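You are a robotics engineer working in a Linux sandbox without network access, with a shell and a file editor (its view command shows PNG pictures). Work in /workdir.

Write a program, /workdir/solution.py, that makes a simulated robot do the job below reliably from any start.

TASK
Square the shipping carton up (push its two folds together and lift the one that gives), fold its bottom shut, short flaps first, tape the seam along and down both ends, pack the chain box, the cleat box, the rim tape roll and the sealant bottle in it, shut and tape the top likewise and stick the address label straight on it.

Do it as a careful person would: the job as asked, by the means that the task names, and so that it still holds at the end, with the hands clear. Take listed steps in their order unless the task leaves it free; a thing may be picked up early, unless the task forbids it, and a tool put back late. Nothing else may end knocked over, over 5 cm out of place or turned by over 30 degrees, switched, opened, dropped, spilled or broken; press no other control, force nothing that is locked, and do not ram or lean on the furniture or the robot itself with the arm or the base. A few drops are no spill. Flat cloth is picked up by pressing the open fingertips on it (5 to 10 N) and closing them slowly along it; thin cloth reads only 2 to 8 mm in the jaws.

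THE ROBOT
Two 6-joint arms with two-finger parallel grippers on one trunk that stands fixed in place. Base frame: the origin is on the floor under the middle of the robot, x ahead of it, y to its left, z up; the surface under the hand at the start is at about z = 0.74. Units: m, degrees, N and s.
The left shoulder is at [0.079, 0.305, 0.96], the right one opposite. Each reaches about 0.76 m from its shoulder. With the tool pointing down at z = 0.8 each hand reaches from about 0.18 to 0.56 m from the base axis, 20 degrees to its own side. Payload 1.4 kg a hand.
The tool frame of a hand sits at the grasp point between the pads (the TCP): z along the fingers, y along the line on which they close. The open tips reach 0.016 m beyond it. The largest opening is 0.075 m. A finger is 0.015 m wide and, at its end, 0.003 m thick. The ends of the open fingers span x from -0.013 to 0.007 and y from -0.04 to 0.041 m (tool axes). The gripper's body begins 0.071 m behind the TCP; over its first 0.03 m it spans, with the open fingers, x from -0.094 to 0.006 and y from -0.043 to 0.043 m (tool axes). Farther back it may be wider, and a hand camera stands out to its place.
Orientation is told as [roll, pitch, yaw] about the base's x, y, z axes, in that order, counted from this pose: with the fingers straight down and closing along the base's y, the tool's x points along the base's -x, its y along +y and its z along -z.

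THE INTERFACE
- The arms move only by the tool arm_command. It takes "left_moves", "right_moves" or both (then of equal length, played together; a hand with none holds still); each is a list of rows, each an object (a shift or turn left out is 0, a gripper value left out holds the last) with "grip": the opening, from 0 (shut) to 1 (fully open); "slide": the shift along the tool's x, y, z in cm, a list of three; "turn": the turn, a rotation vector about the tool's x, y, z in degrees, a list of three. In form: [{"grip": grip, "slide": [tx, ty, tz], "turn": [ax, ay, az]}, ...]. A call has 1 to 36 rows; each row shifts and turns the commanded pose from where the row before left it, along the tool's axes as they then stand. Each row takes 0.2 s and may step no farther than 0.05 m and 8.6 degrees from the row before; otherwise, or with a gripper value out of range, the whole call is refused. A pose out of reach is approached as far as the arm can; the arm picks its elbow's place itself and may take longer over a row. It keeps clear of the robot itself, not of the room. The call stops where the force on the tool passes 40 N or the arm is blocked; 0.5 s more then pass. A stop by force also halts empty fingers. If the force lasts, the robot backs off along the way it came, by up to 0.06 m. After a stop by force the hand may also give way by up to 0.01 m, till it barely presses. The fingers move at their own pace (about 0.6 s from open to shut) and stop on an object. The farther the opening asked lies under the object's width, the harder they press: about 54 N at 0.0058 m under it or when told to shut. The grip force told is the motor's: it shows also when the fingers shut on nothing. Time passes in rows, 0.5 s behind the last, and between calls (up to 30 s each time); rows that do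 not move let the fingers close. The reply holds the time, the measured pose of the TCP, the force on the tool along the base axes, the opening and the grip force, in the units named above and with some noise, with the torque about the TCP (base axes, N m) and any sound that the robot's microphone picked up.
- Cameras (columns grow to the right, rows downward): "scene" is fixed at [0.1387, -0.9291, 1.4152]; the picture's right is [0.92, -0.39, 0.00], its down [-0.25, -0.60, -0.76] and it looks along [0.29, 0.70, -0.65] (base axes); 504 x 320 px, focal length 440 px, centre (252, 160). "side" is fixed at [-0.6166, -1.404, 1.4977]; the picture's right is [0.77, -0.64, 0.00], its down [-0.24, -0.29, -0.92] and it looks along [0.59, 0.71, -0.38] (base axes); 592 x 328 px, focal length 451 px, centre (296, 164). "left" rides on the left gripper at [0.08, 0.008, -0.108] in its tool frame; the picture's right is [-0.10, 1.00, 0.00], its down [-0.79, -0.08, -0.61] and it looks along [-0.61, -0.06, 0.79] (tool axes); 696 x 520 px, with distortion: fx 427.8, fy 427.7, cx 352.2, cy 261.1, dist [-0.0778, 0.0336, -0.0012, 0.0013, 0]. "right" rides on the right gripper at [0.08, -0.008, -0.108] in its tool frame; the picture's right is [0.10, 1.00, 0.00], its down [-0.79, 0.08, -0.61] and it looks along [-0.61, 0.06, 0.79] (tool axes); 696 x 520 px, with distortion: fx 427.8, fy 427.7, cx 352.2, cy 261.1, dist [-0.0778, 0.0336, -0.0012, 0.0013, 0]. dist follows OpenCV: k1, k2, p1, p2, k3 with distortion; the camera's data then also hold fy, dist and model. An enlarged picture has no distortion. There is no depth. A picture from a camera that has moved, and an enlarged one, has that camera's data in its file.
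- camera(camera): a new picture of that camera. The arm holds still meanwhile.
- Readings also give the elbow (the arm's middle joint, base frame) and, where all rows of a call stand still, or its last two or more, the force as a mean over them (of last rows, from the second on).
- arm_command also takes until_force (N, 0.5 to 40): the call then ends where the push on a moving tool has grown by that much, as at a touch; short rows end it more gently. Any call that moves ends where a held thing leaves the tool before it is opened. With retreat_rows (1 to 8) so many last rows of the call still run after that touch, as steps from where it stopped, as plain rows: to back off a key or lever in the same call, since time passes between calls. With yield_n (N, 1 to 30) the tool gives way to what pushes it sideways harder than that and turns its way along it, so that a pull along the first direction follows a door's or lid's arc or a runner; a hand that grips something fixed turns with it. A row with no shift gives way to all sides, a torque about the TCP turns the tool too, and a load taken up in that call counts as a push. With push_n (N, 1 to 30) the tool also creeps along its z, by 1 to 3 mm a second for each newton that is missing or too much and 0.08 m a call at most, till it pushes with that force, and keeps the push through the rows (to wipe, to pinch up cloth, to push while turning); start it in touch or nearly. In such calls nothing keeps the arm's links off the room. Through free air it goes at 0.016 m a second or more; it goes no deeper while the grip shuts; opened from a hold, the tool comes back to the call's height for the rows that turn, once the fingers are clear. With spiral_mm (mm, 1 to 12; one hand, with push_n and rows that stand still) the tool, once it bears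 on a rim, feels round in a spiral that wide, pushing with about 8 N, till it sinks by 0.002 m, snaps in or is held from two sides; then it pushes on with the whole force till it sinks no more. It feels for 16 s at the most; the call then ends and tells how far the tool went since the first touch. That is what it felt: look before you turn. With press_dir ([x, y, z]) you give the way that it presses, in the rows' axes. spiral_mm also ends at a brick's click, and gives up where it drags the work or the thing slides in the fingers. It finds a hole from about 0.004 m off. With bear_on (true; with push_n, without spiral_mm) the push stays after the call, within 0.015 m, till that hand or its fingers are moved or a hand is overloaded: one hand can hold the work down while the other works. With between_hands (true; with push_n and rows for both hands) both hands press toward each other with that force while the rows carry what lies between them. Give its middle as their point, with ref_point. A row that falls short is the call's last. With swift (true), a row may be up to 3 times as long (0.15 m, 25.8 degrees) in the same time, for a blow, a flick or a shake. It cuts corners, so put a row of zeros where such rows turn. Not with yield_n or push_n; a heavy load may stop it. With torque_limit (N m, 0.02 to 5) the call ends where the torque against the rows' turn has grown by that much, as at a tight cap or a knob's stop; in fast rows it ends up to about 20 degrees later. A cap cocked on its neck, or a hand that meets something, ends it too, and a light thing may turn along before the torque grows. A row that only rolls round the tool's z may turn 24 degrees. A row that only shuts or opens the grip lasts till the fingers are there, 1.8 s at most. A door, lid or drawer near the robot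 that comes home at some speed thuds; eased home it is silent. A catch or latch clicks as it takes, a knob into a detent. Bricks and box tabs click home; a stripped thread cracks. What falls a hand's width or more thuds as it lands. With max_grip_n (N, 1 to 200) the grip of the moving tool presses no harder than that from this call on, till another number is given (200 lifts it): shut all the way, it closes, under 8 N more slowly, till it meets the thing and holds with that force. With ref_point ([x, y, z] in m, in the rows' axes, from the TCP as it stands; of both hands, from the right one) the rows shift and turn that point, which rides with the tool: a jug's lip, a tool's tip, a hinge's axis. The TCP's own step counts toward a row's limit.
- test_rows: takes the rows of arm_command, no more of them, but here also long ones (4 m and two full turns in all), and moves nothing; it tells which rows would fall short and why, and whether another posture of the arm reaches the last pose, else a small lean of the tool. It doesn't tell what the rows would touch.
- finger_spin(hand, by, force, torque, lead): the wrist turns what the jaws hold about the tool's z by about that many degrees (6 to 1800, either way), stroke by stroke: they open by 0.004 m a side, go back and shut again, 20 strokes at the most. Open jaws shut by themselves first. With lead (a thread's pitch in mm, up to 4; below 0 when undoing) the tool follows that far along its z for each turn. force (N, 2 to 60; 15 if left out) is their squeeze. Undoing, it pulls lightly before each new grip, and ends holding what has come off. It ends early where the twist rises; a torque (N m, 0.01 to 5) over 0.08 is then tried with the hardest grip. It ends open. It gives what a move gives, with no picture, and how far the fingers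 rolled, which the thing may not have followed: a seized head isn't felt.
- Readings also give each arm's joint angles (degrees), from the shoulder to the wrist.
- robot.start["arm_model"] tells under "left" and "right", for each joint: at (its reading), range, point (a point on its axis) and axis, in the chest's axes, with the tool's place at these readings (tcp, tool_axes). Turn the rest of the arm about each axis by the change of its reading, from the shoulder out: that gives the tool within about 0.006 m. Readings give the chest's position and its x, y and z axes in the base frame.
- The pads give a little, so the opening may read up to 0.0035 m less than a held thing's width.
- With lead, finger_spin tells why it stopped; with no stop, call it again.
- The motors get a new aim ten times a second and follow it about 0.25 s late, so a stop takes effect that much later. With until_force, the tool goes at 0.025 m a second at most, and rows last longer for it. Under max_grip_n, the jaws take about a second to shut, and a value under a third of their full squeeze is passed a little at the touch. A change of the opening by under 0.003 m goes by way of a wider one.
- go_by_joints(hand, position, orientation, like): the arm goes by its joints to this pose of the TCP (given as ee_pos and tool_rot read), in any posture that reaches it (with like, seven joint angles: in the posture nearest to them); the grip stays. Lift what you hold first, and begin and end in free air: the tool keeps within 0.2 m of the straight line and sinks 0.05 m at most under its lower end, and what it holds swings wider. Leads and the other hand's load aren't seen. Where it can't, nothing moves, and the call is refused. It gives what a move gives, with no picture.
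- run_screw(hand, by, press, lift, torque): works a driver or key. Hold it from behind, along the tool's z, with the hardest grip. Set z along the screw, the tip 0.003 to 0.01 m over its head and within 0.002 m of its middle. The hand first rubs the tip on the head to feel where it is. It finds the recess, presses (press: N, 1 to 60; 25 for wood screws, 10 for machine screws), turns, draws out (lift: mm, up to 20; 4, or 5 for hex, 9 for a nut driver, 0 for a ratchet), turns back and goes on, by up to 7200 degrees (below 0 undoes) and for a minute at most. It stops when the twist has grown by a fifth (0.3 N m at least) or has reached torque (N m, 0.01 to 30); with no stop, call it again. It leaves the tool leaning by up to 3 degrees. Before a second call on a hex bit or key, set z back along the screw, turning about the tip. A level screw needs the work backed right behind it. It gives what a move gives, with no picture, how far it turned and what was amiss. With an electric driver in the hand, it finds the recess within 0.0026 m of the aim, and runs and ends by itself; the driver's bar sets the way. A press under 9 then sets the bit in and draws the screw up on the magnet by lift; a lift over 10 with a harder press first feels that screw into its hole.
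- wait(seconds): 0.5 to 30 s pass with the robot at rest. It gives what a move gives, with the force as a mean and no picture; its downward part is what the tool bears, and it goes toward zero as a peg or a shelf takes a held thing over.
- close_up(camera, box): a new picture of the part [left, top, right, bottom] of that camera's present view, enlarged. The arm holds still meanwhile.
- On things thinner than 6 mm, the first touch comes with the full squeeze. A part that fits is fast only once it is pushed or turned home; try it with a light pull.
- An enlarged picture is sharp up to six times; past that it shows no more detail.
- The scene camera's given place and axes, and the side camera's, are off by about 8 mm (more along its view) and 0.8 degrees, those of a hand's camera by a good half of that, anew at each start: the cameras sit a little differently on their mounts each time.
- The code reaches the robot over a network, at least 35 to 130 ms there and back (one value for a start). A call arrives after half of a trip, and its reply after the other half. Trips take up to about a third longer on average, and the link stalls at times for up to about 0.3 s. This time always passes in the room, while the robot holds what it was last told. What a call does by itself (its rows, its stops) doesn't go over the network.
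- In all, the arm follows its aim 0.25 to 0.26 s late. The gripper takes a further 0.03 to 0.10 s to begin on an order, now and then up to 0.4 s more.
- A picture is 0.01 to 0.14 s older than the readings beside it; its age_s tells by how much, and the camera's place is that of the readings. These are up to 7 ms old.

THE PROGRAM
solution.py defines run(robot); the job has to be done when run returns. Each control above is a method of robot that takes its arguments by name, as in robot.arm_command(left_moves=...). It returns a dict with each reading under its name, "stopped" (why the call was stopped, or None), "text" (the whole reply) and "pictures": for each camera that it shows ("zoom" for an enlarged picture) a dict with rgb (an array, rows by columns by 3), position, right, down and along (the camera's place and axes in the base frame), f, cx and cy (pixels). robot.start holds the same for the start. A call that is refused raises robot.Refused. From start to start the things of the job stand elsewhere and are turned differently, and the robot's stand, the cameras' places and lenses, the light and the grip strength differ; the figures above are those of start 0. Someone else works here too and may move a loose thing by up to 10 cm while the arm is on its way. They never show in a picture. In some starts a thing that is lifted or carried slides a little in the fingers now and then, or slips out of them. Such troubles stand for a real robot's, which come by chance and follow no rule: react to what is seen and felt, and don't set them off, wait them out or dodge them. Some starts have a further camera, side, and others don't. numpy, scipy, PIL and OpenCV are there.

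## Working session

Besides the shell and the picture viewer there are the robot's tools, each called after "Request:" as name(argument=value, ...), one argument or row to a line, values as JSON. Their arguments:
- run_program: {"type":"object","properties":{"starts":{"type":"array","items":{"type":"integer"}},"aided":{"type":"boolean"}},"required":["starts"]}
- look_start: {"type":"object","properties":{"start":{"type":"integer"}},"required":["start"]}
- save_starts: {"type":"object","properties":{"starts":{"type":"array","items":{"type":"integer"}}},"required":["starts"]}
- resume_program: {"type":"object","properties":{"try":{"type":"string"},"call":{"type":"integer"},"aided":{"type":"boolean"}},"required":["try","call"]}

Start 0 reads:
t: 0.0
left_ee_pos: [0.308, 0.374, 0.9756]
left_tool_rot: [0.6, 0.2, 0.1]
left_wrist_force: [-0.2, -0.7, 1.2]
left_ft_torque: [0.04, -0.03, 0.0]
left_grip_width: 0.075
left_grasp_force: 0.0
left_joint angles: [-13.9, 6.4, 0.0, 98.8, 74.8, 90.6, -13.8]
left_elbow: [0.1081, 0.312, 1.222]
right_ee_pos: [0.2752, -0.3326, 0.9775]
right_tool_rot: [0.0, 0.0, 0.3]
right_wrist_force: [0.3, 0.0, 0.0]
right_ft_torque: [0.01, 0.01, 0.03]
right_grip_width: 0.075
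right_grasp_force: 0.1
right_joint angles: [-7.2, -2.4, 0.0, 107.5, 74.9, 90.0, -7.5]
right_elbow: [0.0691, -0.301, 1.2241]
chest position: [-0.0001, -0.0001, 0.9601]
chest axes: [[1.0, 0.0004, 0.0], [-0.0004, 1.0, 0.0], [0.0, 0.0, 1.0]]
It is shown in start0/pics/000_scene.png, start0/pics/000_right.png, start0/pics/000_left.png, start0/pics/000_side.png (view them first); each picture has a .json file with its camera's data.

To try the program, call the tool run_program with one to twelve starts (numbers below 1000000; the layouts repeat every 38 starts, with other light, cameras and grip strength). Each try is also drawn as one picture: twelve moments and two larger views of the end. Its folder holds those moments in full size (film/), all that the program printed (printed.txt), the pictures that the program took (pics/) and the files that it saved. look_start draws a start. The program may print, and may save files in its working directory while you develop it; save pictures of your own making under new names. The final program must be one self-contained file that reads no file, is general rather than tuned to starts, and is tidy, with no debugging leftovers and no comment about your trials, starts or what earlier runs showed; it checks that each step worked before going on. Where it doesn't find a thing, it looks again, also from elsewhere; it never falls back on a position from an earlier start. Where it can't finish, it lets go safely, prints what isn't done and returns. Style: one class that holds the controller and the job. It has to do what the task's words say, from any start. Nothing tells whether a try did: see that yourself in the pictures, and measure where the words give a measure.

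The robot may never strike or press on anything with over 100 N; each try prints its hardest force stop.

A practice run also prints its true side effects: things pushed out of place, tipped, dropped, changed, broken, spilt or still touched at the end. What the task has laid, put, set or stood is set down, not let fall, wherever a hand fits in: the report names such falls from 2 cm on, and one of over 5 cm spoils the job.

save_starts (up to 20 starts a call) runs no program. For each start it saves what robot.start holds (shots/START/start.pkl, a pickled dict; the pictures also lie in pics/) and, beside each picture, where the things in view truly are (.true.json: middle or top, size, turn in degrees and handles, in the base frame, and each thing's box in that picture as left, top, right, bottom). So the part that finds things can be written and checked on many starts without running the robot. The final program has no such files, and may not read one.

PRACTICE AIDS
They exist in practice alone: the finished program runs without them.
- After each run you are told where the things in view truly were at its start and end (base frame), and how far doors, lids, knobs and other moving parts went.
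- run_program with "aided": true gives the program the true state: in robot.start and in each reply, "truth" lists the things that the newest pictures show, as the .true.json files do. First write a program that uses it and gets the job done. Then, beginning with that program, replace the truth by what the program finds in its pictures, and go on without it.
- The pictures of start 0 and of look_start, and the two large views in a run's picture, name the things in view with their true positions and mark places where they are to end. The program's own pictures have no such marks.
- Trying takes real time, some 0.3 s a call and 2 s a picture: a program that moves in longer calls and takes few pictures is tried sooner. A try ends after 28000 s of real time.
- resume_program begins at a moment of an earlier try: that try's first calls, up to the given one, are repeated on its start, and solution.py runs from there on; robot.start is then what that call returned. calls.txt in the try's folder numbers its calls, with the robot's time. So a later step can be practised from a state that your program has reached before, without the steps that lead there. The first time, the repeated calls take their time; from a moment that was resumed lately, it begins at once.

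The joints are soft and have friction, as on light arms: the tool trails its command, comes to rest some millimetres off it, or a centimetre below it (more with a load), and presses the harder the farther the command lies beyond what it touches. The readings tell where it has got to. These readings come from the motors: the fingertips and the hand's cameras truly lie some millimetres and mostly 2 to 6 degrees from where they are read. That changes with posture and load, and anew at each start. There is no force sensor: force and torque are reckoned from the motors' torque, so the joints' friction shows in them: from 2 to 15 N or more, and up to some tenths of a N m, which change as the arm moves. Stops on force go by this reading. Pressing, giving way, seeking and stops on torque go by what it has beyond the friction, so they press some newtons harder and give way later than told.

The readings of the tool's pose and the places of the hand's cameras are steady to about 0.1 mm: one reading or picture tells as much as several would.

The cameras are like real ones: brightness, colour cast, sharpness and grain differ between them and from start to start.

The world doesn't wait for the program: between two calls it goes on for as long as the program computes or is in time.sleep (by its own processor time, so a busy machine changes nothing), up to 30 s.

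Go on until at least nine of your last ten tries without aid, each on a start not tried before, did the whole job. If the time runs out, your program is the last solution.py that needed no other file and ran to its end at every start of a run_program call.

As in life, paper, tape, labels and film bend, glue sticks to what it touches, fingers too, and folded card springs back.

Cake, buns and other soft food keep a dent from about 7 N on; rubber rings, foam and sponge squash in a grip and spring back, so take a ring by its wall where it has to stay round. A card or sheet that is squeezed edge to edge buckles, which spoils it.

```bash
cd /workdir; ls -laR . | head -60; nproc; free -g; python3 -V
```

```text
.:
total 16
drwxr-xr-x  4 agent agent 4096 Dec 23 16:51 .
drwxr-xr-x 22 root  root  4096 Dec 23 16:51 ..
drwxr-xr-x  2 agent agent 4096 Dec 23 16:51 pics
drwxr-xr-x  3 agent agent 4096 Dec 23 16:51 start0

./pics:
total 8
drwxr-xr-x 2 agent agent 4096 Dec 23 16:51 .
drwxr-xr-x 4 agent agent 4096 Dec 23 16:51 ..

./start0:
total 12
drwxr-xr-x 3 agent agent 4096 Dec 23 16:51 .
drwxr-xr-x 4 agent agent 4096 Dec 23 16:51 ..
drwxr-xr-x 2 agent agent 4096 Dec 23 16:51 pics

./start0/pics:
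total 1504
drwxr-xr-x 2 agent agent   4096 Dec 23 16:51 .
drwxr-xr-x 3 agent agent   4096 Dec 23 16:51 ..
-rw-r--r-- 1 agent agent    277 Jan  1  1970 000_left.json
-rw-r--r-- 1 agent agent 511194 Jan  1  1970 000_left.png
-rw-r--r-- 1 agent agent    279 Jan  1  1970 000_right.json
-rw-r--r-- 1 agent agent 410423 Jan  1  1970 000_right.png
-rw-r--r-- 1 agent agent    198 Jan  1  1970 000_scene.json
-rw-r--r-- 1 agent agent 275616 Jan  1  1970 000_scene.png
-rw-r--r-- 1 agent agent    198 Jan  1  1970 000_side.json
-rw-r--r-- 1 agent agent 310807 Jan  1  1970 000_side.png
2
               total        used        free      shared  buff/cache   available
Mem:               3           0           3           0           0           3
Swap:              0           0           0
Python 3.13.15
```

View /workdir/start0/pics/000_scene.png

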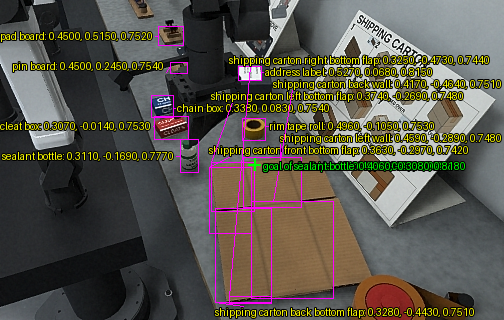

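View /workdir/start0/pics/000_right.png

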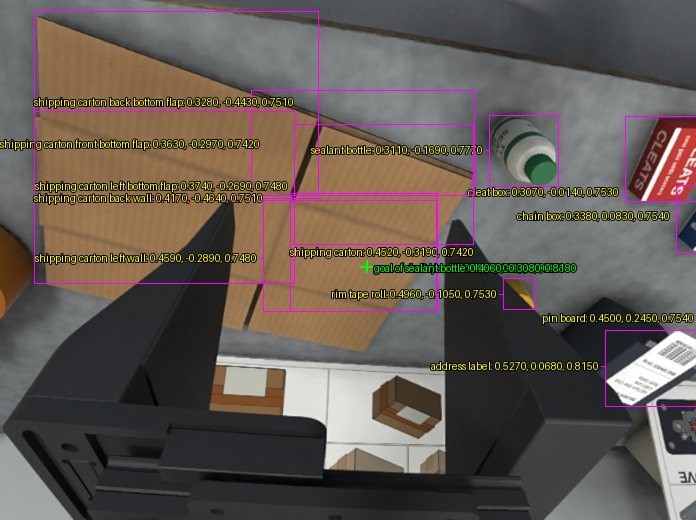

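View /workdir/start0/pics/000_left.png

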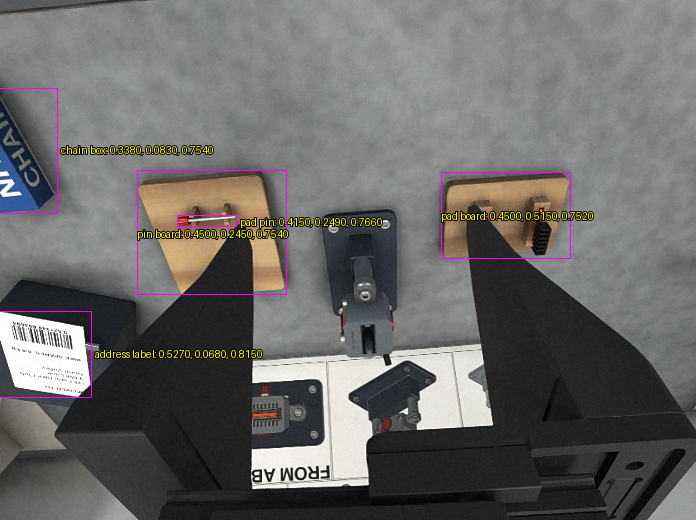

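View /workdir/start0/pics/000_side.png

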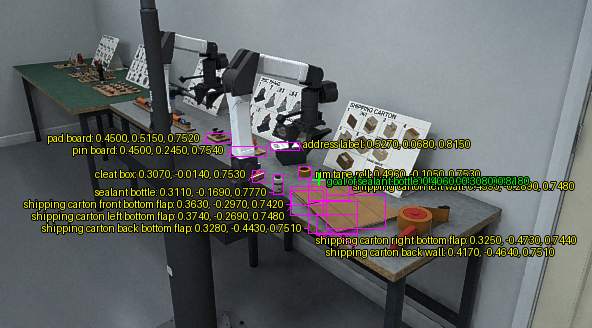

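Request:
save_starts(
  starts=[0,1,2,3,4,5,6,7,8,9,10,11,12,13,14,15,16,17,18,19],
)

```text
shots/0: start.pkl, pics/000_scene.true.json, pics/000_right.true.json, pics/000_left.true.json, pics/000_side.true.json
shots/1: start.pkl, pics/000_scene.true.json, pics/000_right.true.json, pics/000_left.true.json, pics/000_side.true.json
shots/2: start.pkl, pics/000_scene.true.json, pics/000_right.true.json, pics/000_left.true.json, pics/000_side.true.json
shots/3: start.pkl, pics/000_scene.true.json, pics/000_right.true.json, pics/000_left.true.json, pics/000_side.true.json
shots/4: start.pkl, pics/000_scene.true.json, pics/000_right.true.json, pics/000_left.true.json, pics/000_side.true.json
shots/5: start.pkl, pics/000_scene.true.json, pics/000_right.true.json, pics/000_left.true.json, pics/000_side.true.json
shots/6: start.pkl, pics/000_scene.true.json, pics/000_right.true.json, pics/000_left.true.json, pics/000_side.true.json
shots/7: start.pkl, pics/000_scene.true.json, pics/000_right.true.json, pics/000_left.true.json, pics/000_side.true.json
shots/8: start.pkl, pics/000_scene.true.json, pics/000_right.true.json, pics/000_left.true.json, pics/000_side.true.json
shots/9: start.pkl, pics/000_scene.true.json, pics/000_right.true.json, pics/000_left.true.json, pics/000_side.true.json
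shots/10: start.pkl, pics/000_scene.true.json, pics/000_right.true.json, pics/000_left.true.json, pics/000_side.true.json
shots/11: start.pkl, pics/000_scene.true.json, pics/000_right.true.json, pics/000_left.true.json, pics/000_side.true.json
shots/12: start.pkl, pics/000_scene.true.json, pics/000_right.true.json, pics/000_left.true.json, pics/000_side.true.json
shots/13: start.pkl, pics/000_scene.true.json, pics/000_right.true.json, pics/000_left.true.json, pics/000_side.true.json
shots/14: start.pkl, pics/000_scene.true.json, pics/000_right.true.json, pics/000_left.true.json, pics/000_side.true.json
shots/15: start.pkl, pics/000_scene.true.json, pics/000_right.true.json, pics/000_left.true.json, pics/000_side.true.json
shots/16: start.pkl, pics/000_scene.true.json, pics/000_right.true.json, pics/000_left.true.json, pics/000_side.true.json
shots/17: start.pkl, pics/000_scene.true.json, pics/000_right.true.json, pics/000_left.true.json, pics/000_side.true.json
shots/18: start.pkl, pics/000_scene.true.json, pics/000_right.true.json, pics/000_left.true.json, pics/000_side.true.json
shots/19: start.pkl, pics/000_scene.true.json, pics/000_right.true.json, pics/000_left.true.json, pics/000_side.true.json
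```

```bash
cd /workdir; cat start0/pics/*.json; pip list 2>/dev/null
```

```text
{"position": [0.229, 0.3808, 1.0836], "right": [0.0938, 0.9956, 0.0088], "down": [0.7888, -0.0797, 0.6094], "along": [0.6073, -0.0502, -0.7929], "f": 427.8, "cx": 352.2, "cy": 261.1, "fy": 427.7, "dist": [-0.0778, 0.0336, -0.0012, 0.0013, 0], "model": "radial", "age_s": 0.038}{"position": [0.1962, -0.3414, 1.0853], "right": [-0.1045, 0.9945, -0.0001], "down": [0.7858, 0.0827, 0.6129], "along": [0.6095, 0.0641, -0.7901], "f": 427.8, "cx": 352.2, "cy": 261.1, "fy": 427.7, "dist": [-0.0778, 0.0336, -0.0012, 0.0013, 0], "model": "radial", "age_s": 0.048}{"position": [0.1387, -0.9291, 1.4152], "right": [0.9226, -0.3858, 0.0], "down": [-0.2518, -0.602, -0.7577], "along": [0.2924, 0.6991, -0.6525], "f": 439.6, "cx": 252.0, "cy": 160.0, "age_s": 0.025}{"position": [-0.6166, -1.404, 1.4977], "right": [0.7689, -0.6394, 0.0], "down": [-0.2434, -0.2927, -0.9247], "along": [0.5913, 0.711, -0.3807], "f": 450.6, "cx": 296.0, "cy": 164.0, "age_s": 0.043}
```

Request:
save_starts(
  starts=[20,21,22,23,24,25,26,27,28,29,30,31,32,33,34,35,36,37],
)

```text
shots/20: start.pkl, pics/000_scene.true.json, pics/000_right.true.json, pics/000_left.true.json, pics/000_side.true.json
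shots/21: start.pkl, pics/000_scene.true.json, pics/000_right.true.json, pics/000_left.true.json, pics/000_side.true.json
shots/22: start.pkl, pics/000_scene.true.json, pics/000_right.true.json, pics/000_left.true.json, pics/000_side.true.json
shots/23: start.pkl, pics/000_scene.true.json, pics/000_right.true.json, pics/000_left.true.json, pics/000_side.true.json
shots/24: start.pkl, pics/000_scene.true.json, pics/000_right.true.json, pics/000_left.true.json, pics/000_side.true.json
shots/25: start.pkl, pics/000_scene.true.json, pics/000_right.true.json, pics/000_left.true.json, pics/000_side.true.json
shots/26: start.pkl, pics/000_scene.true.json, pics/000_right.true.json, pics/000_left.true.json, pics/000_side.true.json
shots/27: start.pkl, pics/000_scene.true.json, pics/000_right.true.json, pics/000_left.true.json, pics/000_side.true.json
shots/28: start.pkl, pics/000_scene.true.json, pics/000_right.true.json, pics/000_left.true.json, pics/000_side.true.json
shots/29: start.pkl, pics/000_scene.true.json, pics/000_right.true.json, pics/000_left.true.json, pics/000_side.true.json
shots/30: start.pkl, pics/000_scene.true.json, pics/000_right.true.json, pics/000_left.true.json, pics/000_side.true.json
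shots/31: start.pkl, pics/000_scene.true.json, pics/000_right.true.json, pics/000_left.true.json, pics/000_side.true.json
shots/32: start.pkl, pics/000_scene.true.json, pics/000_right.true.json, pics/000_left.true.json, pics/000_side.true.json
shots/33: start.pkl, pics/000_scene.true.json, pics/000_right.true.json, pics/000_left.true.json, pics/000_side.true.json
shots/34: start.pkl, pics/000_scene.true.json, pics/000_right.true.json, pics/000_left.true.json, pics/000_side.true.json
shots/35: start.pkl, pics/000_scene.true.json, pics/000_right.true.json, pics/000_left.true.json, pics/000_side.true.json
shots/36: start.pkl, pics/000_scene.true.json, pics/000_right.true.json, pics/000_left.true.json, pics/000_side.true.json
shots/37: start.pkl, pics/000_scene.true.json, pics/000_right.true.json, pics/000_left.true.json, pics/000_side.true.json
```

```bash
cd /workdir; mkdir -p tmp; cat > mont.py <<'EOF'
import sys, cv2, numpy as np
def montage(files, out, cols=3, scale=1.0, labels=None, crop=None):
    ims=[]
    for i,f in enumerate(files):
        im=cv2.imread(f) if isinstance(f,str) else f
        if crop: im=im[crop[1]:crop[3],crop[0]:crop[2]]
        im=cv2.resize(im,None,fx=scale,fy=scale,interpolation=cv2.INTER_CUBIC if scale>1 else cv2.INTER_AREA)
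        lab=labels[i] if labels else (f[-40:] if isinstance(f,str) else '')
        cv2.putText(im,str(lab),(4,14),0,0.45,(0,255,255),1)
        ims.append(im)
    h=max(i.shape[0] for i in ims); w=max(i.shape[1] for i in ims)
    rows=(len(ims)+cols-1)//cols
    M=np.zeros((rows*h,cols*w,3),np.uint8)
    for k,im in enumerate(ims):
        r,c=divmod(k,cols); M[r*h:r*h+im.shape[0],c*w:c*w+im.shape[1]]=im
    cv2.imwrite(out,M)
if __name__=='__main__':
    montage(sys.argv[4:],sys.argv[1],int(sys.argv[2]),float(sys.argv[3]))
EOF
python3 mont.py tmp/m.png 3 1 $(for i in 0 1 2 3 4 5 6 7 8 9 10 11; do echo shots/$i/pics/000_scene.png; done)
python3 - <<'EOF'
import json,pickle
for s in range(38):
    T={t['name']:t for t in json.load(open(f'/workdir/shots/{s}/pics/000_scene.true.json'))['things']}
    st=pickle.load(open(f'/workdir/shots/{s}/start.pkl','rb'))
    print(s, list(st['pictures']), st['pictures']['scene']['position'], st['chest position'])
    for n in ['shipping carton','shipping carton inside','chain box','cleat box','rim tape roll','sealant bottle','address label']:
        t=T.get(n)
        if t: print('    ',n,t.get('centre',t.get('top')),t['size'],t['yaw'])
    if s>7: break
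    print('   ',[n for n in T if not n.startswith('shipping')])
EOF
```

```text
0 ['scene', 'right', 'left', 'side'] [ 0.1387 -0.9291  1.4152] [-0.0001, -0.0001, 0.9601]
     shipping carton [0.452, -0.319, 0.742] [0.21, 0.106, 0.004] -104.0
     shipping carton inside [0.406, -0.308, 0.818] [0.198, 0.138] -104.0
     chain box [0.338, 0.083, 0.754] [0.105, 0.05, 0.028] 1.0
     cleat box [0.307, -0.014, 0.753] [0.07, 0.045, 0.026] 8.0
     rim tape roll [0.496, -0.105, 0.753] [0.056, 0.056, 0.027] -106.0
     sealant bottle [0.311, -0.169, 0.777] [0.036, 0.036, 0.074] 27.0
     address label [0.527, 0.068, 0.815] [0.076, 0.114, 0.0] -111.0
    ['chain box', 'cleat box', 'rim tape roll', 'sealant bottle', 'address label', 'pad pin', 'pin board', 'pad board']
1 ['scene', 'right', 'left', 'side'] [-0.0018 -0.9     1.6842] [0.0, 0.0001, 0.96]
     shipping carton [0.395, -0.124, 0.742] [0.21, 0.106, 0.004] -103.0
     shipping carton inside [0.349, -0.114, 0.818] [0.198, 0.138] -103.0
     chain box [0.446, 0.257, 0.754] [0.105, 0.05, 0.028] -17.0
     cleat box [0.333, 0.089, 0.753] [0.07, 0.045, 0.026] 171.0
     rim tape roll [0.503, 0.022, 0.753] [0.056, 0.056, 0.027] 55.0
     sealant bottle [0.414, 0.034, 0.777] [0.036, 0.036, 0.074] 6.0
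     address label [0.602, 0.159, 0.815] [0.076, 0.114, 0.0] -106.0
    ['chain box', 'cleat box', 'rim tape roll', 'sealant bottle', 'address label']
2 ['scene', 'right', 'left', 'side'] [ 0.0942 -0.6679  1.4727] [0.0001, -0.0, 0.96]
     shipping carton [0.458, -0.077, 0.742] [0.21, 0.106, 0.004] -105.0
     shipping carton inside [0.413, -0.065, 0.818] [0.198, 0.138] -105.0
     chain box [0.48, 0.33, 0.754] [0.105, 0.05, 0.028] 11.0
     cleat box [0.442, 0.234, 0.753] [0.07, 0.045, 0.026] 80.0
     rim tape roll [0.315, 0.262, 0.753] [0.056, 0.056, 0.027] 127.0
     sealant bottle [0.494, 0.08, 0.777] [0.036, 0.036, 0.074] 80.0
     address label [0.54, 0.21, 0.815] [0.076, 0.114, 0.0] -90.0
    ['chain box', 'cleat box', 'rim tape roll', 'sealant bottle', 'address label', 'pad pin', 'transport wedge', 'pin board']
3 ['scene', 'right', 'left', 'side'] [ 0.2315 -0.7827  1.4037] [-0.0, -0.0, 0.9601]
     shipping carton [0.473, -0.172, 0.742] [0.21, 0.106, 0.004] -99.0
     shipping carton inside [0.426, -0.165, 0.818] [0.198, 0.138] -99.0
     chain box [0.42, 0.273, 0.754] [0.105, 0.05, 0.028] 142.0
     cleat box [0.412, 0.083, 0.753] [0.07, 0.045, 0.026] 111.0
     rim tape roll [0.528, 0.127, 0.753] [0.056, 0.056, 0.027] -80.0
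     sealant bottle [0.615, 0.271, 0.777] [0.036, 0.036, 0.074] 111.0
     address label [0.637, 0.163, 0.815] [0.076, 0.114, 0.0] -114.0
    ['chain box', 'cleat box', 'rim tape roll', 'sealant bottle', 'address label', 'pad pin', 'pin board']
4 ['scene', 'right', 'left', 'side'] [ 0.0683 -1.0516  1.7345] [-0.0, -0.0001, 0.9599]
     shipping carton [0.466, -0.256, 0.742] [0.21, 0.106, 0.004] -96.0
     shipping carton inside [0.419, -0.251, 0.818] [0.198, 0.138] -96.0
     chain box [0.427, 0.093, 0.754] [0.105, 0.05, 0.028] -120.0
     cleat box [0.46, -0.063, 0.753] [0.07, 0.045, 0.026] -124.0
     rim tape roll [0.303, 0.089, 0.753] [0.056, 0.056, 0.027] 104.0
     sealant bottle [0.296, -0.052, 0.777] [0.036, 0.036, 0.074] 23.0
     address label [0.558, -0.011, 0.815] [0.076, 0.114, 0.0] -94.0
    ['chain box', 'cleat box', 'rim tape roll', 'sealant bottle', 'address label', 'pad pin', 'pad board']
5 ['scene', 'right', 'left', 'side'] [ 0.0248 -0.6562  1.4562] [0.0001, 0.0001, 0.96]
     shipping carton [0.394, -0.13, 0.742] [0.21, 0.106, 0.004] -114.0
     shipping carton inside [0.351, -0.11, 0.818] [0.198, 0.138] -114.0
     chain box [0.323, 0.235, 0.754] [0.105, 0.05, 0.028] -5.0
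     cleat box [0.383, 0.074, 0.753] [0.07, 0.045, 0.026] -21.0
     rim tape roll [0.506, 0.028, 0.753] [0.056, 0.056, 0.027] -94.0
     sealant bottle [0.287, 0.109, 0.777] [0.036, 0.036, 0.074] 4.0
     address label [0.524, 0.183, 0.815] [0.076, 0.114, 0.0] -114.0
    ['chain box', 'cleat box', 'rim tape roll', 'sealant bottle', 'address label', 'pad pin', 'label feeder']
6 ['scene', 'right', 'left', 'side'] [ 0.5014 -0.8464  1.3624] [0.0003, -0.0, 0.9602]
     shipping carton [0.441, -0.19, 0.742] [0.21, 0.106, 0.004] -87.0
     shipping carton inside [0.394, -0.193, 0.818] [0.198, 0.138] -87.0
     chain box [0.404, 0.207, 0.754] [0.105, 0.05, 0.028] -176.0
     cleat box [0.367, 0.125, 0.753] [0.07, 0.045, 0.026] 5.0
     rim tape roll [0.354, 0.022, 0.753] [0.056, 0.056, 0.027] -43.0
     sealant bottle [0.281, 0.171, 0.777] [0.036, 0.036, 0.074] 57.0
     address label [0.557, 0.165, 0.815] [0.076, 0.114, 0.0] -118.0
    ['chain box', 'cleat box', 'rim tape roll', 'sealant bottle', 'address label', 'pad pin']
7 ['scene', 'right', 'left', 'side'] [-0.1752 -1.3363  1.9012] [-0.0001, -0.0, 0.9601]
     shipping carton [0.473, -0.26, 0.742] [0.21, 0.106, 0.004] -95.0
     shipping carton inside [0.426, -0.256, 0.818] [0.198, 0.138] -95.0
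     chain box [0.376, 0.187, 0.754] [0.105, 0.05, 0.028] -97.0
     cleat box [0.431, -0.006, 0.753] [0.07, 0.045, 0.026] 154.0
     rim tape roll [0.473, 0.115, 0.753] [0.056, 0.056, 0.027] -44.0
     sealant bottle [0.5, -0.091, 0.777] [0.036, 0.036, 0.074] 159.0
     address label [0.593, -0.004, 0.815] [0.076, 0.114, 0.0] -89.0
    ['chain box', 'cleat box', 'rim tape roll', 'sealant bottle', 'address label', 'pad pin', 'transport wedge', 'pin board']
8 ['scene', 'right', 'left', 'side'] [ 0.2256 -0.9907  1.7142] [-0.0, 0.0, 0.9601]
     shipping carton [0.522, -0.163, 0.742] [0.21, 0.106, 0.004] -109.0
     shipping carton inside [0.477, -0.148, 0.818] [0.198, 0.138] -109.0
     chain box [0.585, 0.161, 0.754] [0.105, 0.05, 0.028] -153.0
     cleat box [0.575, 0.282, 0.753] [0.07, 0.045, 0.026] -98.0
     rim tape roll [0.575, 0.038, 0.753] [0.056, 0.056, 0.027] 7.0
     sealant bottle [0.431, 0.017, 0.777] [0.036, 0.036, 0.074] -101.0
     address label [0.715, 0.129, 0.815] [0.076, 0.114, 0.0] -83.0
```

View /workdir/tmp/m.png

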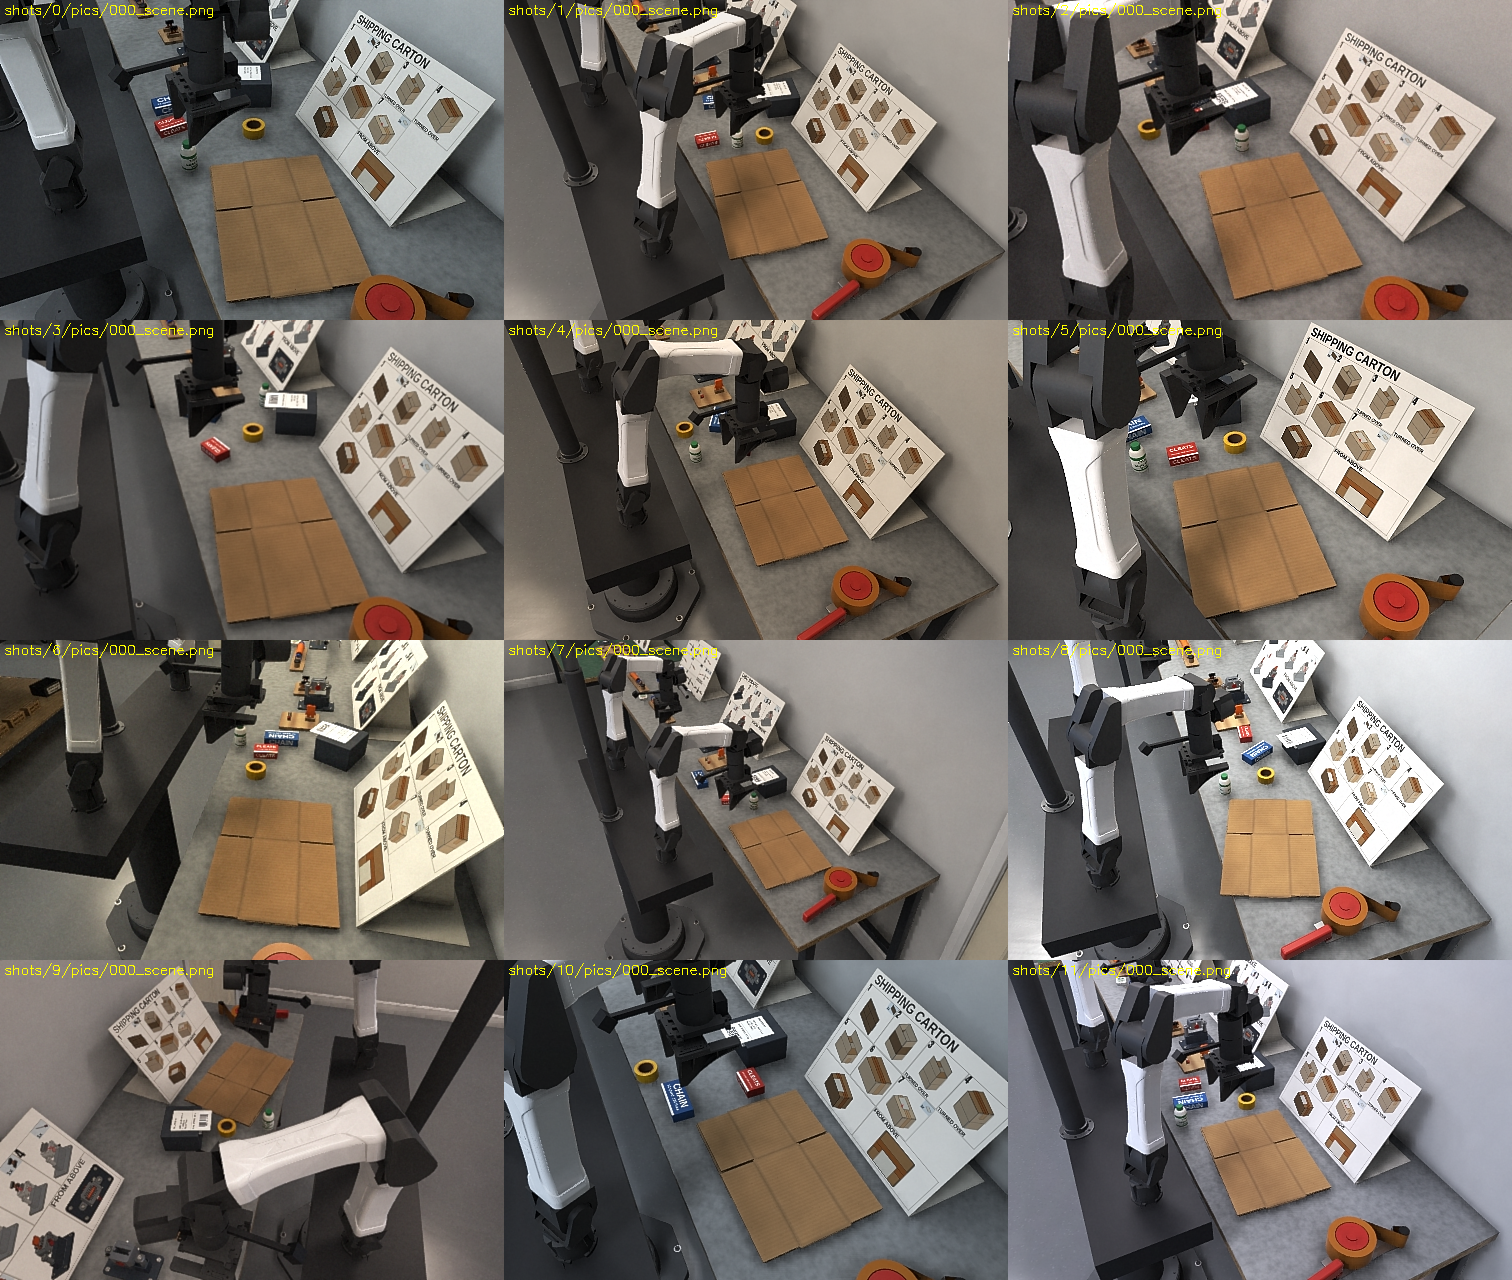

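```bash
cd /workdir; cat > solution.py <<'EOF'
def run(robot):
    print(robot.start.keys())
    for t in robot.start.get('truth',[]): print(t)
    r=robot.close_up(camera='scene', box=[290,0,504,230])
    print(r['text'])
    print({k:v for k,v in r['pictures']['zoom'].items() if k!='rgb'}, r['pictures']['zoom']['rgb'].shape)
    robot.close_up(camera='side', box=[340,95,450,200])
    robot.close_up(camera='side', box=[380,190,470,255])
    robot.close_up(camera='scene', box=[200,140,390,310])
    robot.close_up(camera='scene', box=[220,50,290,115])
    robot.close_up(camera='side', box=[260,130,315,175])
    print([m for m in dir(robot) if not m.startswith('_')])
EOF
```

```text
(no output)
```

Request:
run_program(
  starts=[0],
  aided=true,
)

```text
start 0: the program ran to its end; ended at 1 s after 6 calls; force stops 0; side effects: none; picture: runs/003_start0/film.png
truly, at the start (base frame, m): shipping carton middle [0.452, -0.319, 0.742], turned -104.0 degrees; chain box middle [0.338, 0.083, 0.754], turned 1.0 degrees; shipping carton inside top [0.406, -0.308, 0.818], turned -104.0 degrees; cleat box middle [0.307, -0.014, 0.753], turned 8.0 degrees; rim tape roll middle [0.496, -0.105, 0.753], turned -106.0 degrees; sealant bottle middle [0.311, -0.169, 0.777], turned 27.0 degrees; address label middle [0.527, 0.068, 0.815], turned -111.0 degrees; shipping carton front bottom flap middle [0.363, -0.297, 0.742], turned to 0.0 degrees (shut 90.0, open 0.0); shipping carton left bottom flap middle [0.374, -0.269, 0.748], turned to 0.0 degrees (shut 90.0, open 0.0); shipping carton back bottom flap middle [0.328, -0.443, 0.751], turned to 0.0 degrees (shut 90.0, open 0.0); pad pin middle [0.415, 0.249, 0.766], turned 14.0 degrees; shipping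 carton right bottom flap middle [0.325, -0.473, 0.744], turned to -0.0 degrees (shut 90.0, open 0.0); shipping carton left wall middle [0.459, -0.289, 0.748], turned to 2.0 degrees (shut 90.0, open 0.0); shipping carton back wall middle [0.417, -0.464, 0.751], turned to 178.0 degrees (shut 90.0, open 0.0); pin board middle [0.45, 0.245, 0.754], turned -90.0 degrees; pad board middle [0.45, 0.515, 0.752], turned -90.0 degrees
truly, at the end (base frame, m): shipping carton middle [0.452, -0.319, 0.742], turned -104.0 degrees; chain box middle [0.338, 0.083, 0.754], turned 1.0 degrees; shipping carton inside top [0.406, -0.308, 0.818], turned -104.0 degrees; cleat box middle [0.307, -0.014, 0.753], turned 8.0 degrees; rim tape roll middle [0.496, -0.105, 0.753], turned -106.0 degrees; sealant bottle middle [0.311, -0.169, 0.777], turned 27.0 degrees; address label middle [0.527, 0.068, 0.815], turned -111.0 degrees; shipping carton front bottom flap middle [0.363, -0.297, 0.742], turned to 0.0 degrees (shut 90.0, open 0.0); shipping carton left bottom flap middle [0.374, -0.269, 0.748], turned to 0.0 degrees (shut 90.0, open 0.0); shipping carton back bottom flap middle [0.328, -0.443, 0.751], turned to 0.0 degrees (shut 90.0, open 0.0); pad pin middle [0.415, 0.249, 0.766], turned 14.0 degrees; shipping carton right bottom flap middle [0.325, -0.473, 0.744], turned to -0.0 degrees (shut 90.0, open 0.0); transport wedge middle [0.485, 0.244, 0.779], turned -90.0 degrees; shipping carton left wall middle [0.459, -0.289, 0.748], turned to 2.0 degrees (shut 90.0, open 0.0); shipping carton back wall middle [0.417, -0.464, 0.751], turned to 178.0 degrees (shut 90.0, open 0.0); pin board middle [0.45, 0.245, 0.754], turned -90.0 degrees
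truly, parts that move: shipping carton front bottom flap turns from 90 (shut) to 0 (open) degrees: 0 at the start, 0 to 0 on the way, 0 at the end; shipping carton left bottom flap turns from 90 (shut) to 0 (open) degrees: 0 at the start, 0 to 0 on the way, 0 at the end; shipping carton back bottom flap turns from 90 (shut) to 0 (open) degrees: 0 at the start, 0 to 0 on the way, 0 at the end; shipping carton right bottom flap turns from 90 (shut) to 0 (open) degrees: -0 at the start, -0 to -0 on the way, -0 at the end; shipping carton left wall turns from 90 (shut) to 0 (open) degrees: 2 at the start, 2 to 2 on the way, 2 at the end; shipping carton back wall turns from 90 (shut) to 0 (open) degrees: 178 at the start, 178 to 178 on the way, 178 at the end
_z': [0.74, 0.766]}
{'name': 'rim tape roll', 'centre': [0.496, -0.105, 0.753], 'size': [0.056, 0.056, 0.027], 'yaw': -106.0, 'tilt': 0, 'foot_top_z': [0.74, 0.767]}
{'name': 'sealant bottle', 'centre': [0.311, -0.169, 0.777], 'size': [0.036, 0.036, 0.074], 'yaw': 27.0, 'tilt': 0, 'foot_top_z': [0.74, 0.814]}
{'name': 'address label', 'centre': [0.527, 0.068, 0.815], 'size': [0.076, 0.114, 0.0], 'yaw': -111.0, 'tilt': 0, 'foot_top_z': [0.814, 0.816]}
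{'name': 'shipping carton front bottom flap', 'centre': [0.363, -0.297, 0.742], 'handles': [[0.342, -0.257, 0.742]], 'moves': 'turns', 'axis': [0.23, 0.97, 0.0], 'pivot': [0.4, -0.306, 0.742], 'now': 0.0, 'shut_open': [90.0, 0.0]}
{'name': 'shipping carton left bottom flap', 'centre': [0.374, -0.269, 0.748], 'handles': [[0.339, -0.285, 0.749]], 'moves': 'turns', 'axis': [-0.23, -0.97, 0.03], 'pivot': [0.411, -0.278, 0.748], 'now': 0.0, 'shut_open': [90.0, 0.0]}
{'name': 'shipping carton back bottom flap', 'centre': [0.328, -0.443, 0.751], 'handles': [[0.291, -0.469, 0.751]], 'moves': 'turns', 'axis': [-0.23, -0.97, 0.0], 'pivot': [0.365, -0.452, 0.751], 'now': 0.0, 'shut_open': [90.0, 0.0]}
{'name': 'pad pin', 'centre': [0.415, 0.249, 0.766], 'size': [0.008, 0.008, 0.05], 'yaw': 14.0, 'tilt': 90, 'foot_top_z': [0.762, 0.77]}
{'name': 'shipping carton right bottom flap', 'centre': [0.325, -0.473, 0.744], 'handles': [[0.301, -0.443, 0.744]], 'moves': 'turns', 'axis': [0.23, 0.97, -0.03], 'pivot': [0.362, -0.482, 0.744], 'now': -0.0, 'shut_open': [90.0, 0.0]}
{'name': 'shipping carton left wall', 'centre': [0.459, -0.289, 0.748], 'moves': 'turns', 'axis': [-0.97, 0.23, 0.0], 'pivot': [0.441, -0.362, 0.749], 'now': 2.0, 'shut_open': [90.0, 0.0]}
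{'name': 'shipping carton back wall', 'centre': [0.417, -0.464, 0.751], 'moves': 'turns', 'axis': [-0.97, 0.23, 0.0], 'pivot': [0.392, -0.566, 0.749], 'now': 178.0, 'shut_open': [90.0, 0.0]}
{'name': 'pin board', 'centre': [0.45, 0.245, 0.754], 'size': [0.11, 0.13, 0.028], 'yaw': -90.0, 'tilt': 0, 'foot_top_z': [0.74, 0.768]}
{'name': 'pad board', 'centre': [0.45, 0.515, 0.752], 'size': [0.11, 0.08, 0.024], 'yaw': -90.0, 'tilt': 0, 'foot_top_z': [0.74, 0.764]}
1.39 times; it has an f, cx and cy of its own
{'position': array([ 0.1387, -0.9291,  1.4152]), 'right': array([ 0.9226, -0.3858,  0.    ]), 'down': array([-0.2518, -0.602 , -0.7577]), 'along': array([ 0.2924,  0.6991, -0.6525]), 'f': 611.6, 'cx': 153.4, 'cy': 222.6, 'age_s': 0.025} (320, 504, 3)
['Refused', 'start']
```

```bash
cd /workdir; ls -R runs/003_start0; cat runs/003_start0/calls.txt; python3 mont.py tmp/m.png 2 1.4 $(ls runs/003_start0/pics/*zoom*.png)
```

```text
runs/003_start0:
calls.txt
film
film.png
pics
printed.txt
solution.py

runs/003_start0/film:
00_0s.png
01_0s.png
02_0s.png
03_0s.png
04_0s.png
05_0s.png
06_1s.png
07_1s.png
08_1s.png
09_1s.png
10_1s.png
11_1s.png

runs/003_start0/pics:
000_left.json
000_left.png
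000_right.json
000_right.png
000_scene.json
000_scene.png
000_side.json
000_side.png
001_zoom.json
001_zoom.png
002_zoom.json
002_zoom.png
003_zoom.json
003_zoom.png
004_zoom.json
004_zoom.png
005_zoom.json
005_zoom.png
006_zoom.json
006_zoom.png
1 0.1 s close_up
2 0.2 s close_up
3 0.2 s close_up
4 0.3 s close_up
5 0.4 s close_up
6 0.5 s close_up
```

View /workdir/tmp/m.png

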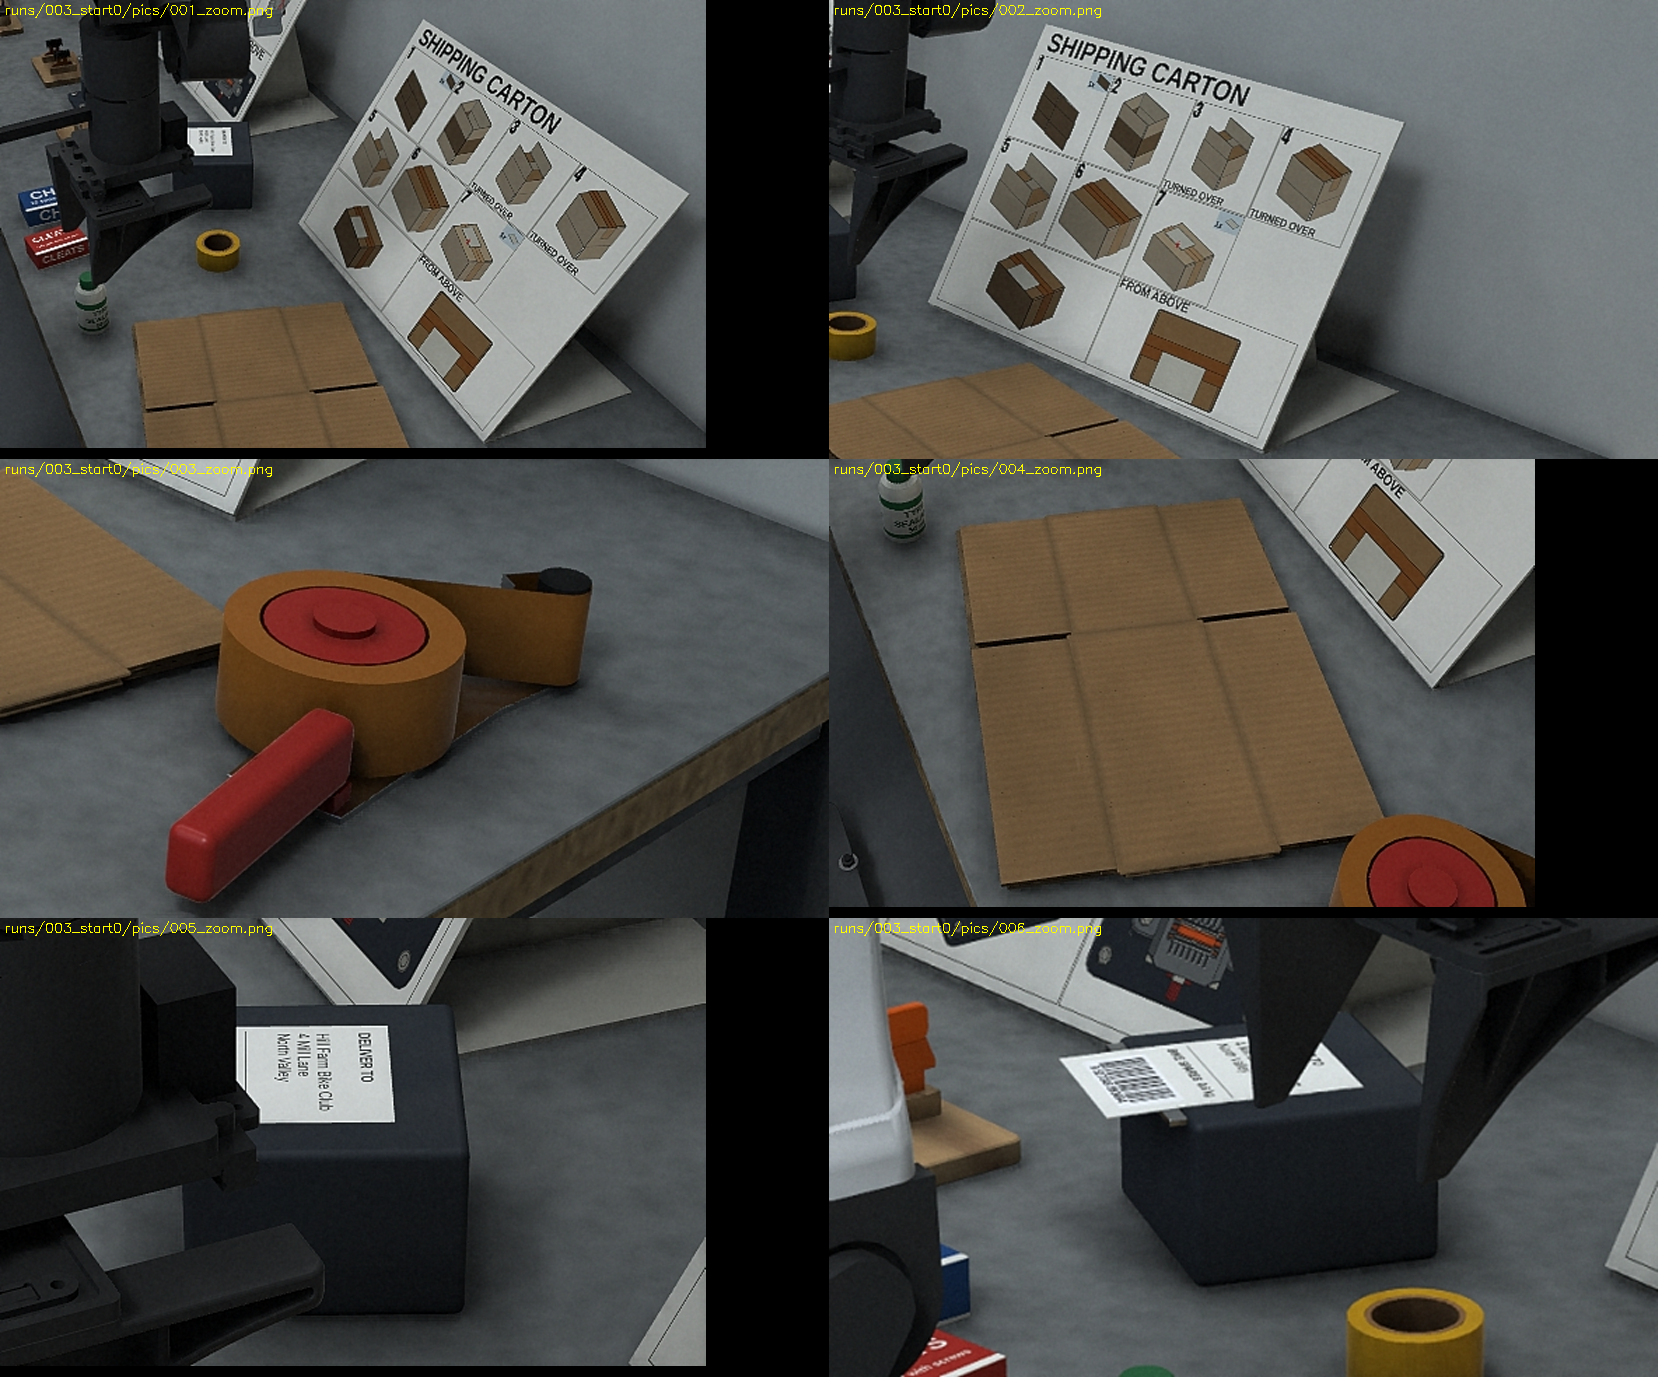

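```bash
cd /workdir; python3 - <<'EOF'
import json,pickle,glob,collections,numpy as np
C=collections.Counter()
for s in range(38):
    T={}
    for f in glob.glob(f'/workdir/shots/{s}/pics/*.true.json'):
        for t in json.load(open(f))['things']: T[t['name']]=t
    st=pickle.load(open(f'/workdir/shots/{s}/start.pkl','rb'))
    C.update(T.keys())
    def g(n):
        t=T.get(n)
        return '%6.3f %6.3f %4d'%(*t.get('centre',t.get('top'))[:2],t['yaw']) if t else '        -         '
    print('%2d'%s, len(st['pictures']), np.round(st['pictures']['scene']['position'],2), '|',g('shipping carton'),'|',g('address label'),'|',g('label feeder'),'|',g('tape gun'), T['shipping carton']['centre'][2], T['shipping carton']['size'])
print(C)
EOF
```

```text
 0 4 [ 0.14 -0.93  1.42] |  0.452 -0.319 -104 |  0.527  0.068 -111 |         -          |         -          0.742 [0.21, 0.106, 0.004]
 1 4 [-0.   -0.9   1.68] |  0.395 -0.124 -103 |  0.602  0.159 -106 |         -          |         -          0.742 [0.21, 0.106, 0.004]
 2 4 [ 0.09 -0.67  1.47] |  0.458 -0.077 -105 |  0.540  0.210  -90 |         -          |         -          0.742 [0.21, 0.106, 0.004]
 3 4 [ 0.23 -0.78  1.4 ] |  0.473 -0.172  -99 |  0.637  0.163 -114 |         -          |         -          0.742 [0.21, 0.106, 0.004]
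 4 4 [ 0.07 -1.05  1.73] |  0.466 -0.256  -96 |  0.558 -0.011  -94 |         -          |         -          0.742 [0.21, 0.106, 0.004]
 5 4 [ 0.02 -0.66  1.46] |  0.394 -0.130 -114 |  0.524  0.183 -114 |  0.548  0.173 -114 |         -          0.742 [0.21, 0.106, 0.004]
 6 4 [ 0.5  -0.85  1.36] |  0.441 -0.190  -87 |  0.557  0.165 -118 |         -          |         -          0.742 [0.21, 0.106, 0.004]
 7 4 [-0.18 -1.34  1.9 ] |  0.473 -0.260  -95 |  0.593 -0.004  -89 |         -          |         -          0.742 [0.21, 0.106, 0.004]
 8 4 [ 0.23 -0.99  1.71] |  0.522 -0.163 -109 |  0.715  0.129  -83 |         -          |         -          0.742 [0.21, 0.106, 0.004]
 9 4 [0.21 0.63 1.6 ] |  0.480 -0.177 -104 |  0.541  0.026  -76 |         -          |         -          0.742 [0.21, 0.106, 0.004]
10 4 [ 0.19 -0.68  1.52] |  0.465 -0.165  -90 |  0.540  0.110  -90 |  0.566  0.110  -90 |         -          0.742 [0.21, 0.106, 0.004]
11 4 [-0.   -1.    1.62] |  0.401 -0.127  -95 |  0.506  0.151  -89 |         -          |         -          0.742 [0.21, 0.106, 0.004]
12 4 [-0.07  0.69  1.9 ] |  0.417 -0.301  -84 |  0.478  0.150 -118 |         -          |         -          0.742 [0.21, 0.106, 0.004]
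13 4 [ 0.08 -0.76  1.49] |  0.474 -0.215 -115 |  0.492  0.196 -104 |         -          |         -          0.742 [0.21, 0.106, 0.004]
14 4 [ 0.13 -0.66  1.55] |  0.422 -0.195  -70 |  0.595  0.156  -88 |         -          |         -          0.742 [0.21, 0.106, 0.004]
15 4 [ 0.1  -0.7   1.43] |  0.473 -0.178  -61 |  0.690  0.113  -87 |         -          |         -          0.742 [0.21, 0.106, 0.004]
16 4 [0.05 0.37 1.68] |  0.483 -0.189  -74 |  0.639  0.088  -62 |         -          |         -          0.742 [0.21, 0.106, 0.004]
17 4 [0.18 0.48 1.68] |  0.500 -0.320 -103 |  0.597  0.064  -74 |         -          |         -          0.742 [0.21, 0.106, 0.004]
18 4 [ 0.14 -1.08  1.69] |  0.514 -0.250 -113 |  0.648  0.070  -96 |         -          |         -          0.742 [0.21, 0.106, 0.004]
19 4 [ 0.16 -0.86  1.43] |  0.499 -0.289 -107 |  0.658  0.000  -94 |         -          |         -          0.742 [0.21, 0.106, 0.004]
20 4 [ 0.18 -0.68  1.49] |  0.517 -0.172 -105 |  0.628  0.120  -66 |         -          |         -          0.742 [0.21, 0.106, 0.004]
21 4 [ 0.2  -0.8   1.44] |  0.440 -0.218  -89 |  0.590  0.060  -90 |         -          |         -          0.742 [0.21, 0.106, 0.004]
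22 4 [-0.02 -0.97  1.7 ] |  0.423 -0.178 -109 |  0.415  0.194  -75 |  0.440  0.201  -75 |         -          0.742 [0.21, 0.106, 0.004]
23 4 [ 0.   -0.92  1.67] |  0.465 -0.115  -90 |  0.540  0.160  -90 |         -          |         -          0.742 [0.21, 0.106, 0.004]
24 4 [ 0.19 -0.78  1.49] |  0.426 -0.168  -96 |  0.526  0.061  -95 |         -          |         -          0.742 [0.21, 0.106, 0.004]
25 4 [ 0.19 -0.9   1.39] |  0.438 -0.292  -86 |  0.548  0.072  -82 |         -          |         -          0.742 [0.21, 0.106, 0.004]
26 4 [ 0.28 -0.64  1.47] |  0.515 -0.065  -90 |  0.590  0.210  -90 |         -          |         -          0.742 [0.21, 0.106, 0.004]
27 4 [0.16 0.46 1.67] |  0.481 -0.263  -92 |  0.722  0.013  -83 |         -          |         -          0.742 [0.21, 0.106, 0.004]
28 4 [0.14 0.45 1.69] |  0.545 -0.236  -89 |  0.525  0.090  -78 |         -          |         -          0.742 [0.21, 0.106, 0.004]
29 4 [ 0.27 -0.62  1.6 ] |  0.492 -0.177  -74 |  0.705  0.097  -58 |         -          |         -          0.742 [0.21, 0.106, 0.004]
30 4 [ 0.28 -0.84  1.43] |  0.425 -0.241  -84 |  0.625  0.093 -106 |         -          |         -          0.742 [0.21, 0.106, 0.004]
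31 4 [ 0.06 -1.    1.73] |  0.382 -0.180  -90 |  0.620  0.003  -86 |         -          |         -          0.742 [0.21, 0.106, 0.004]
32 4 [ 0.04 -0.99  1.68] |  0.455 -0.196  -72 |  0.564  0.171  -74 |  0.589  0.178  -74 |         -          0.742 [0.21, 0.106, 0.004]
33 4 [ 0.14 -0.8   1.45] |  0.460 -0.219 -101 |  0.473  0.157 -101 |         -          |         -          0.742 [0.21, 0.106, 0.004]
34 4 [ 0.59 -0.62  1.51] |  0.340 -0.130  -82 |  0.501  0.145  -87 |  0.527  0.146  -87 |         -          0.742 [0.21, 0.106, 0.004]
35 4 [ 0.16 -1.11  1.63] |  0.495 -0.159  -96 |  0.632  0.059  -79 |         -          |         -          0.742 [0.21, 0.106, 0.004]
36 4 [-0.18 -1.03  2.15] |  0.522 -0.125  -87 |  0.590  0.210  -90 |         -          |         -          0.742 [0.21, 0.106, 0.004]
37 4 [ 0.27 -0.69  1.52] |  0.515 -0.165  -90 |  0.590  0.110  -90 |         -          |         -          0.742 [0.21, 0.106, 0.004]
Counter({'shipping carton': 38, 'chain box': 38, 'shipping carton inside': 38, 'cleat box': 38, 'rim tape roll': 38, 'sealant bottle': 38, 'address label': 38, 'shipping carton front bottom flap': 38, 'shipping carton left bottom flap': 38, 'shipping carton left wall': 38, 'shipping carton back bottom flap': 37, 'pad pin': 32, 'shipping carton back wall': 30, 'shipping carton right bottom flap': 29, 'pin board': 21, 'transport wedge': 20, 'shipping carton left top flap': 18, 'shipping carton right wall': 15, 'shipping carton front top flap': 10, 'pad board': 8, 'label feeder': 5, 'shipping carton back top flap': 3})
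```

```bash
cd /workdir; cat > solution.py <<'EOF'
def run(robot):
    robot.close_up(camera='side', box=[348,105,408,140])
    robot.close_up(camera='side', box=[385,110,445,150])
    robot.close_up(camera='side', box=[340,130,400,165])
    robot.close_up(camera='side', box=[365,135,425,170])
    robot.close_up(camera='side', box=[340,150,400,185])
    robot.close_up(camera='side', box=[370,160,430,195])
EOF
```

```text
(no output)
```

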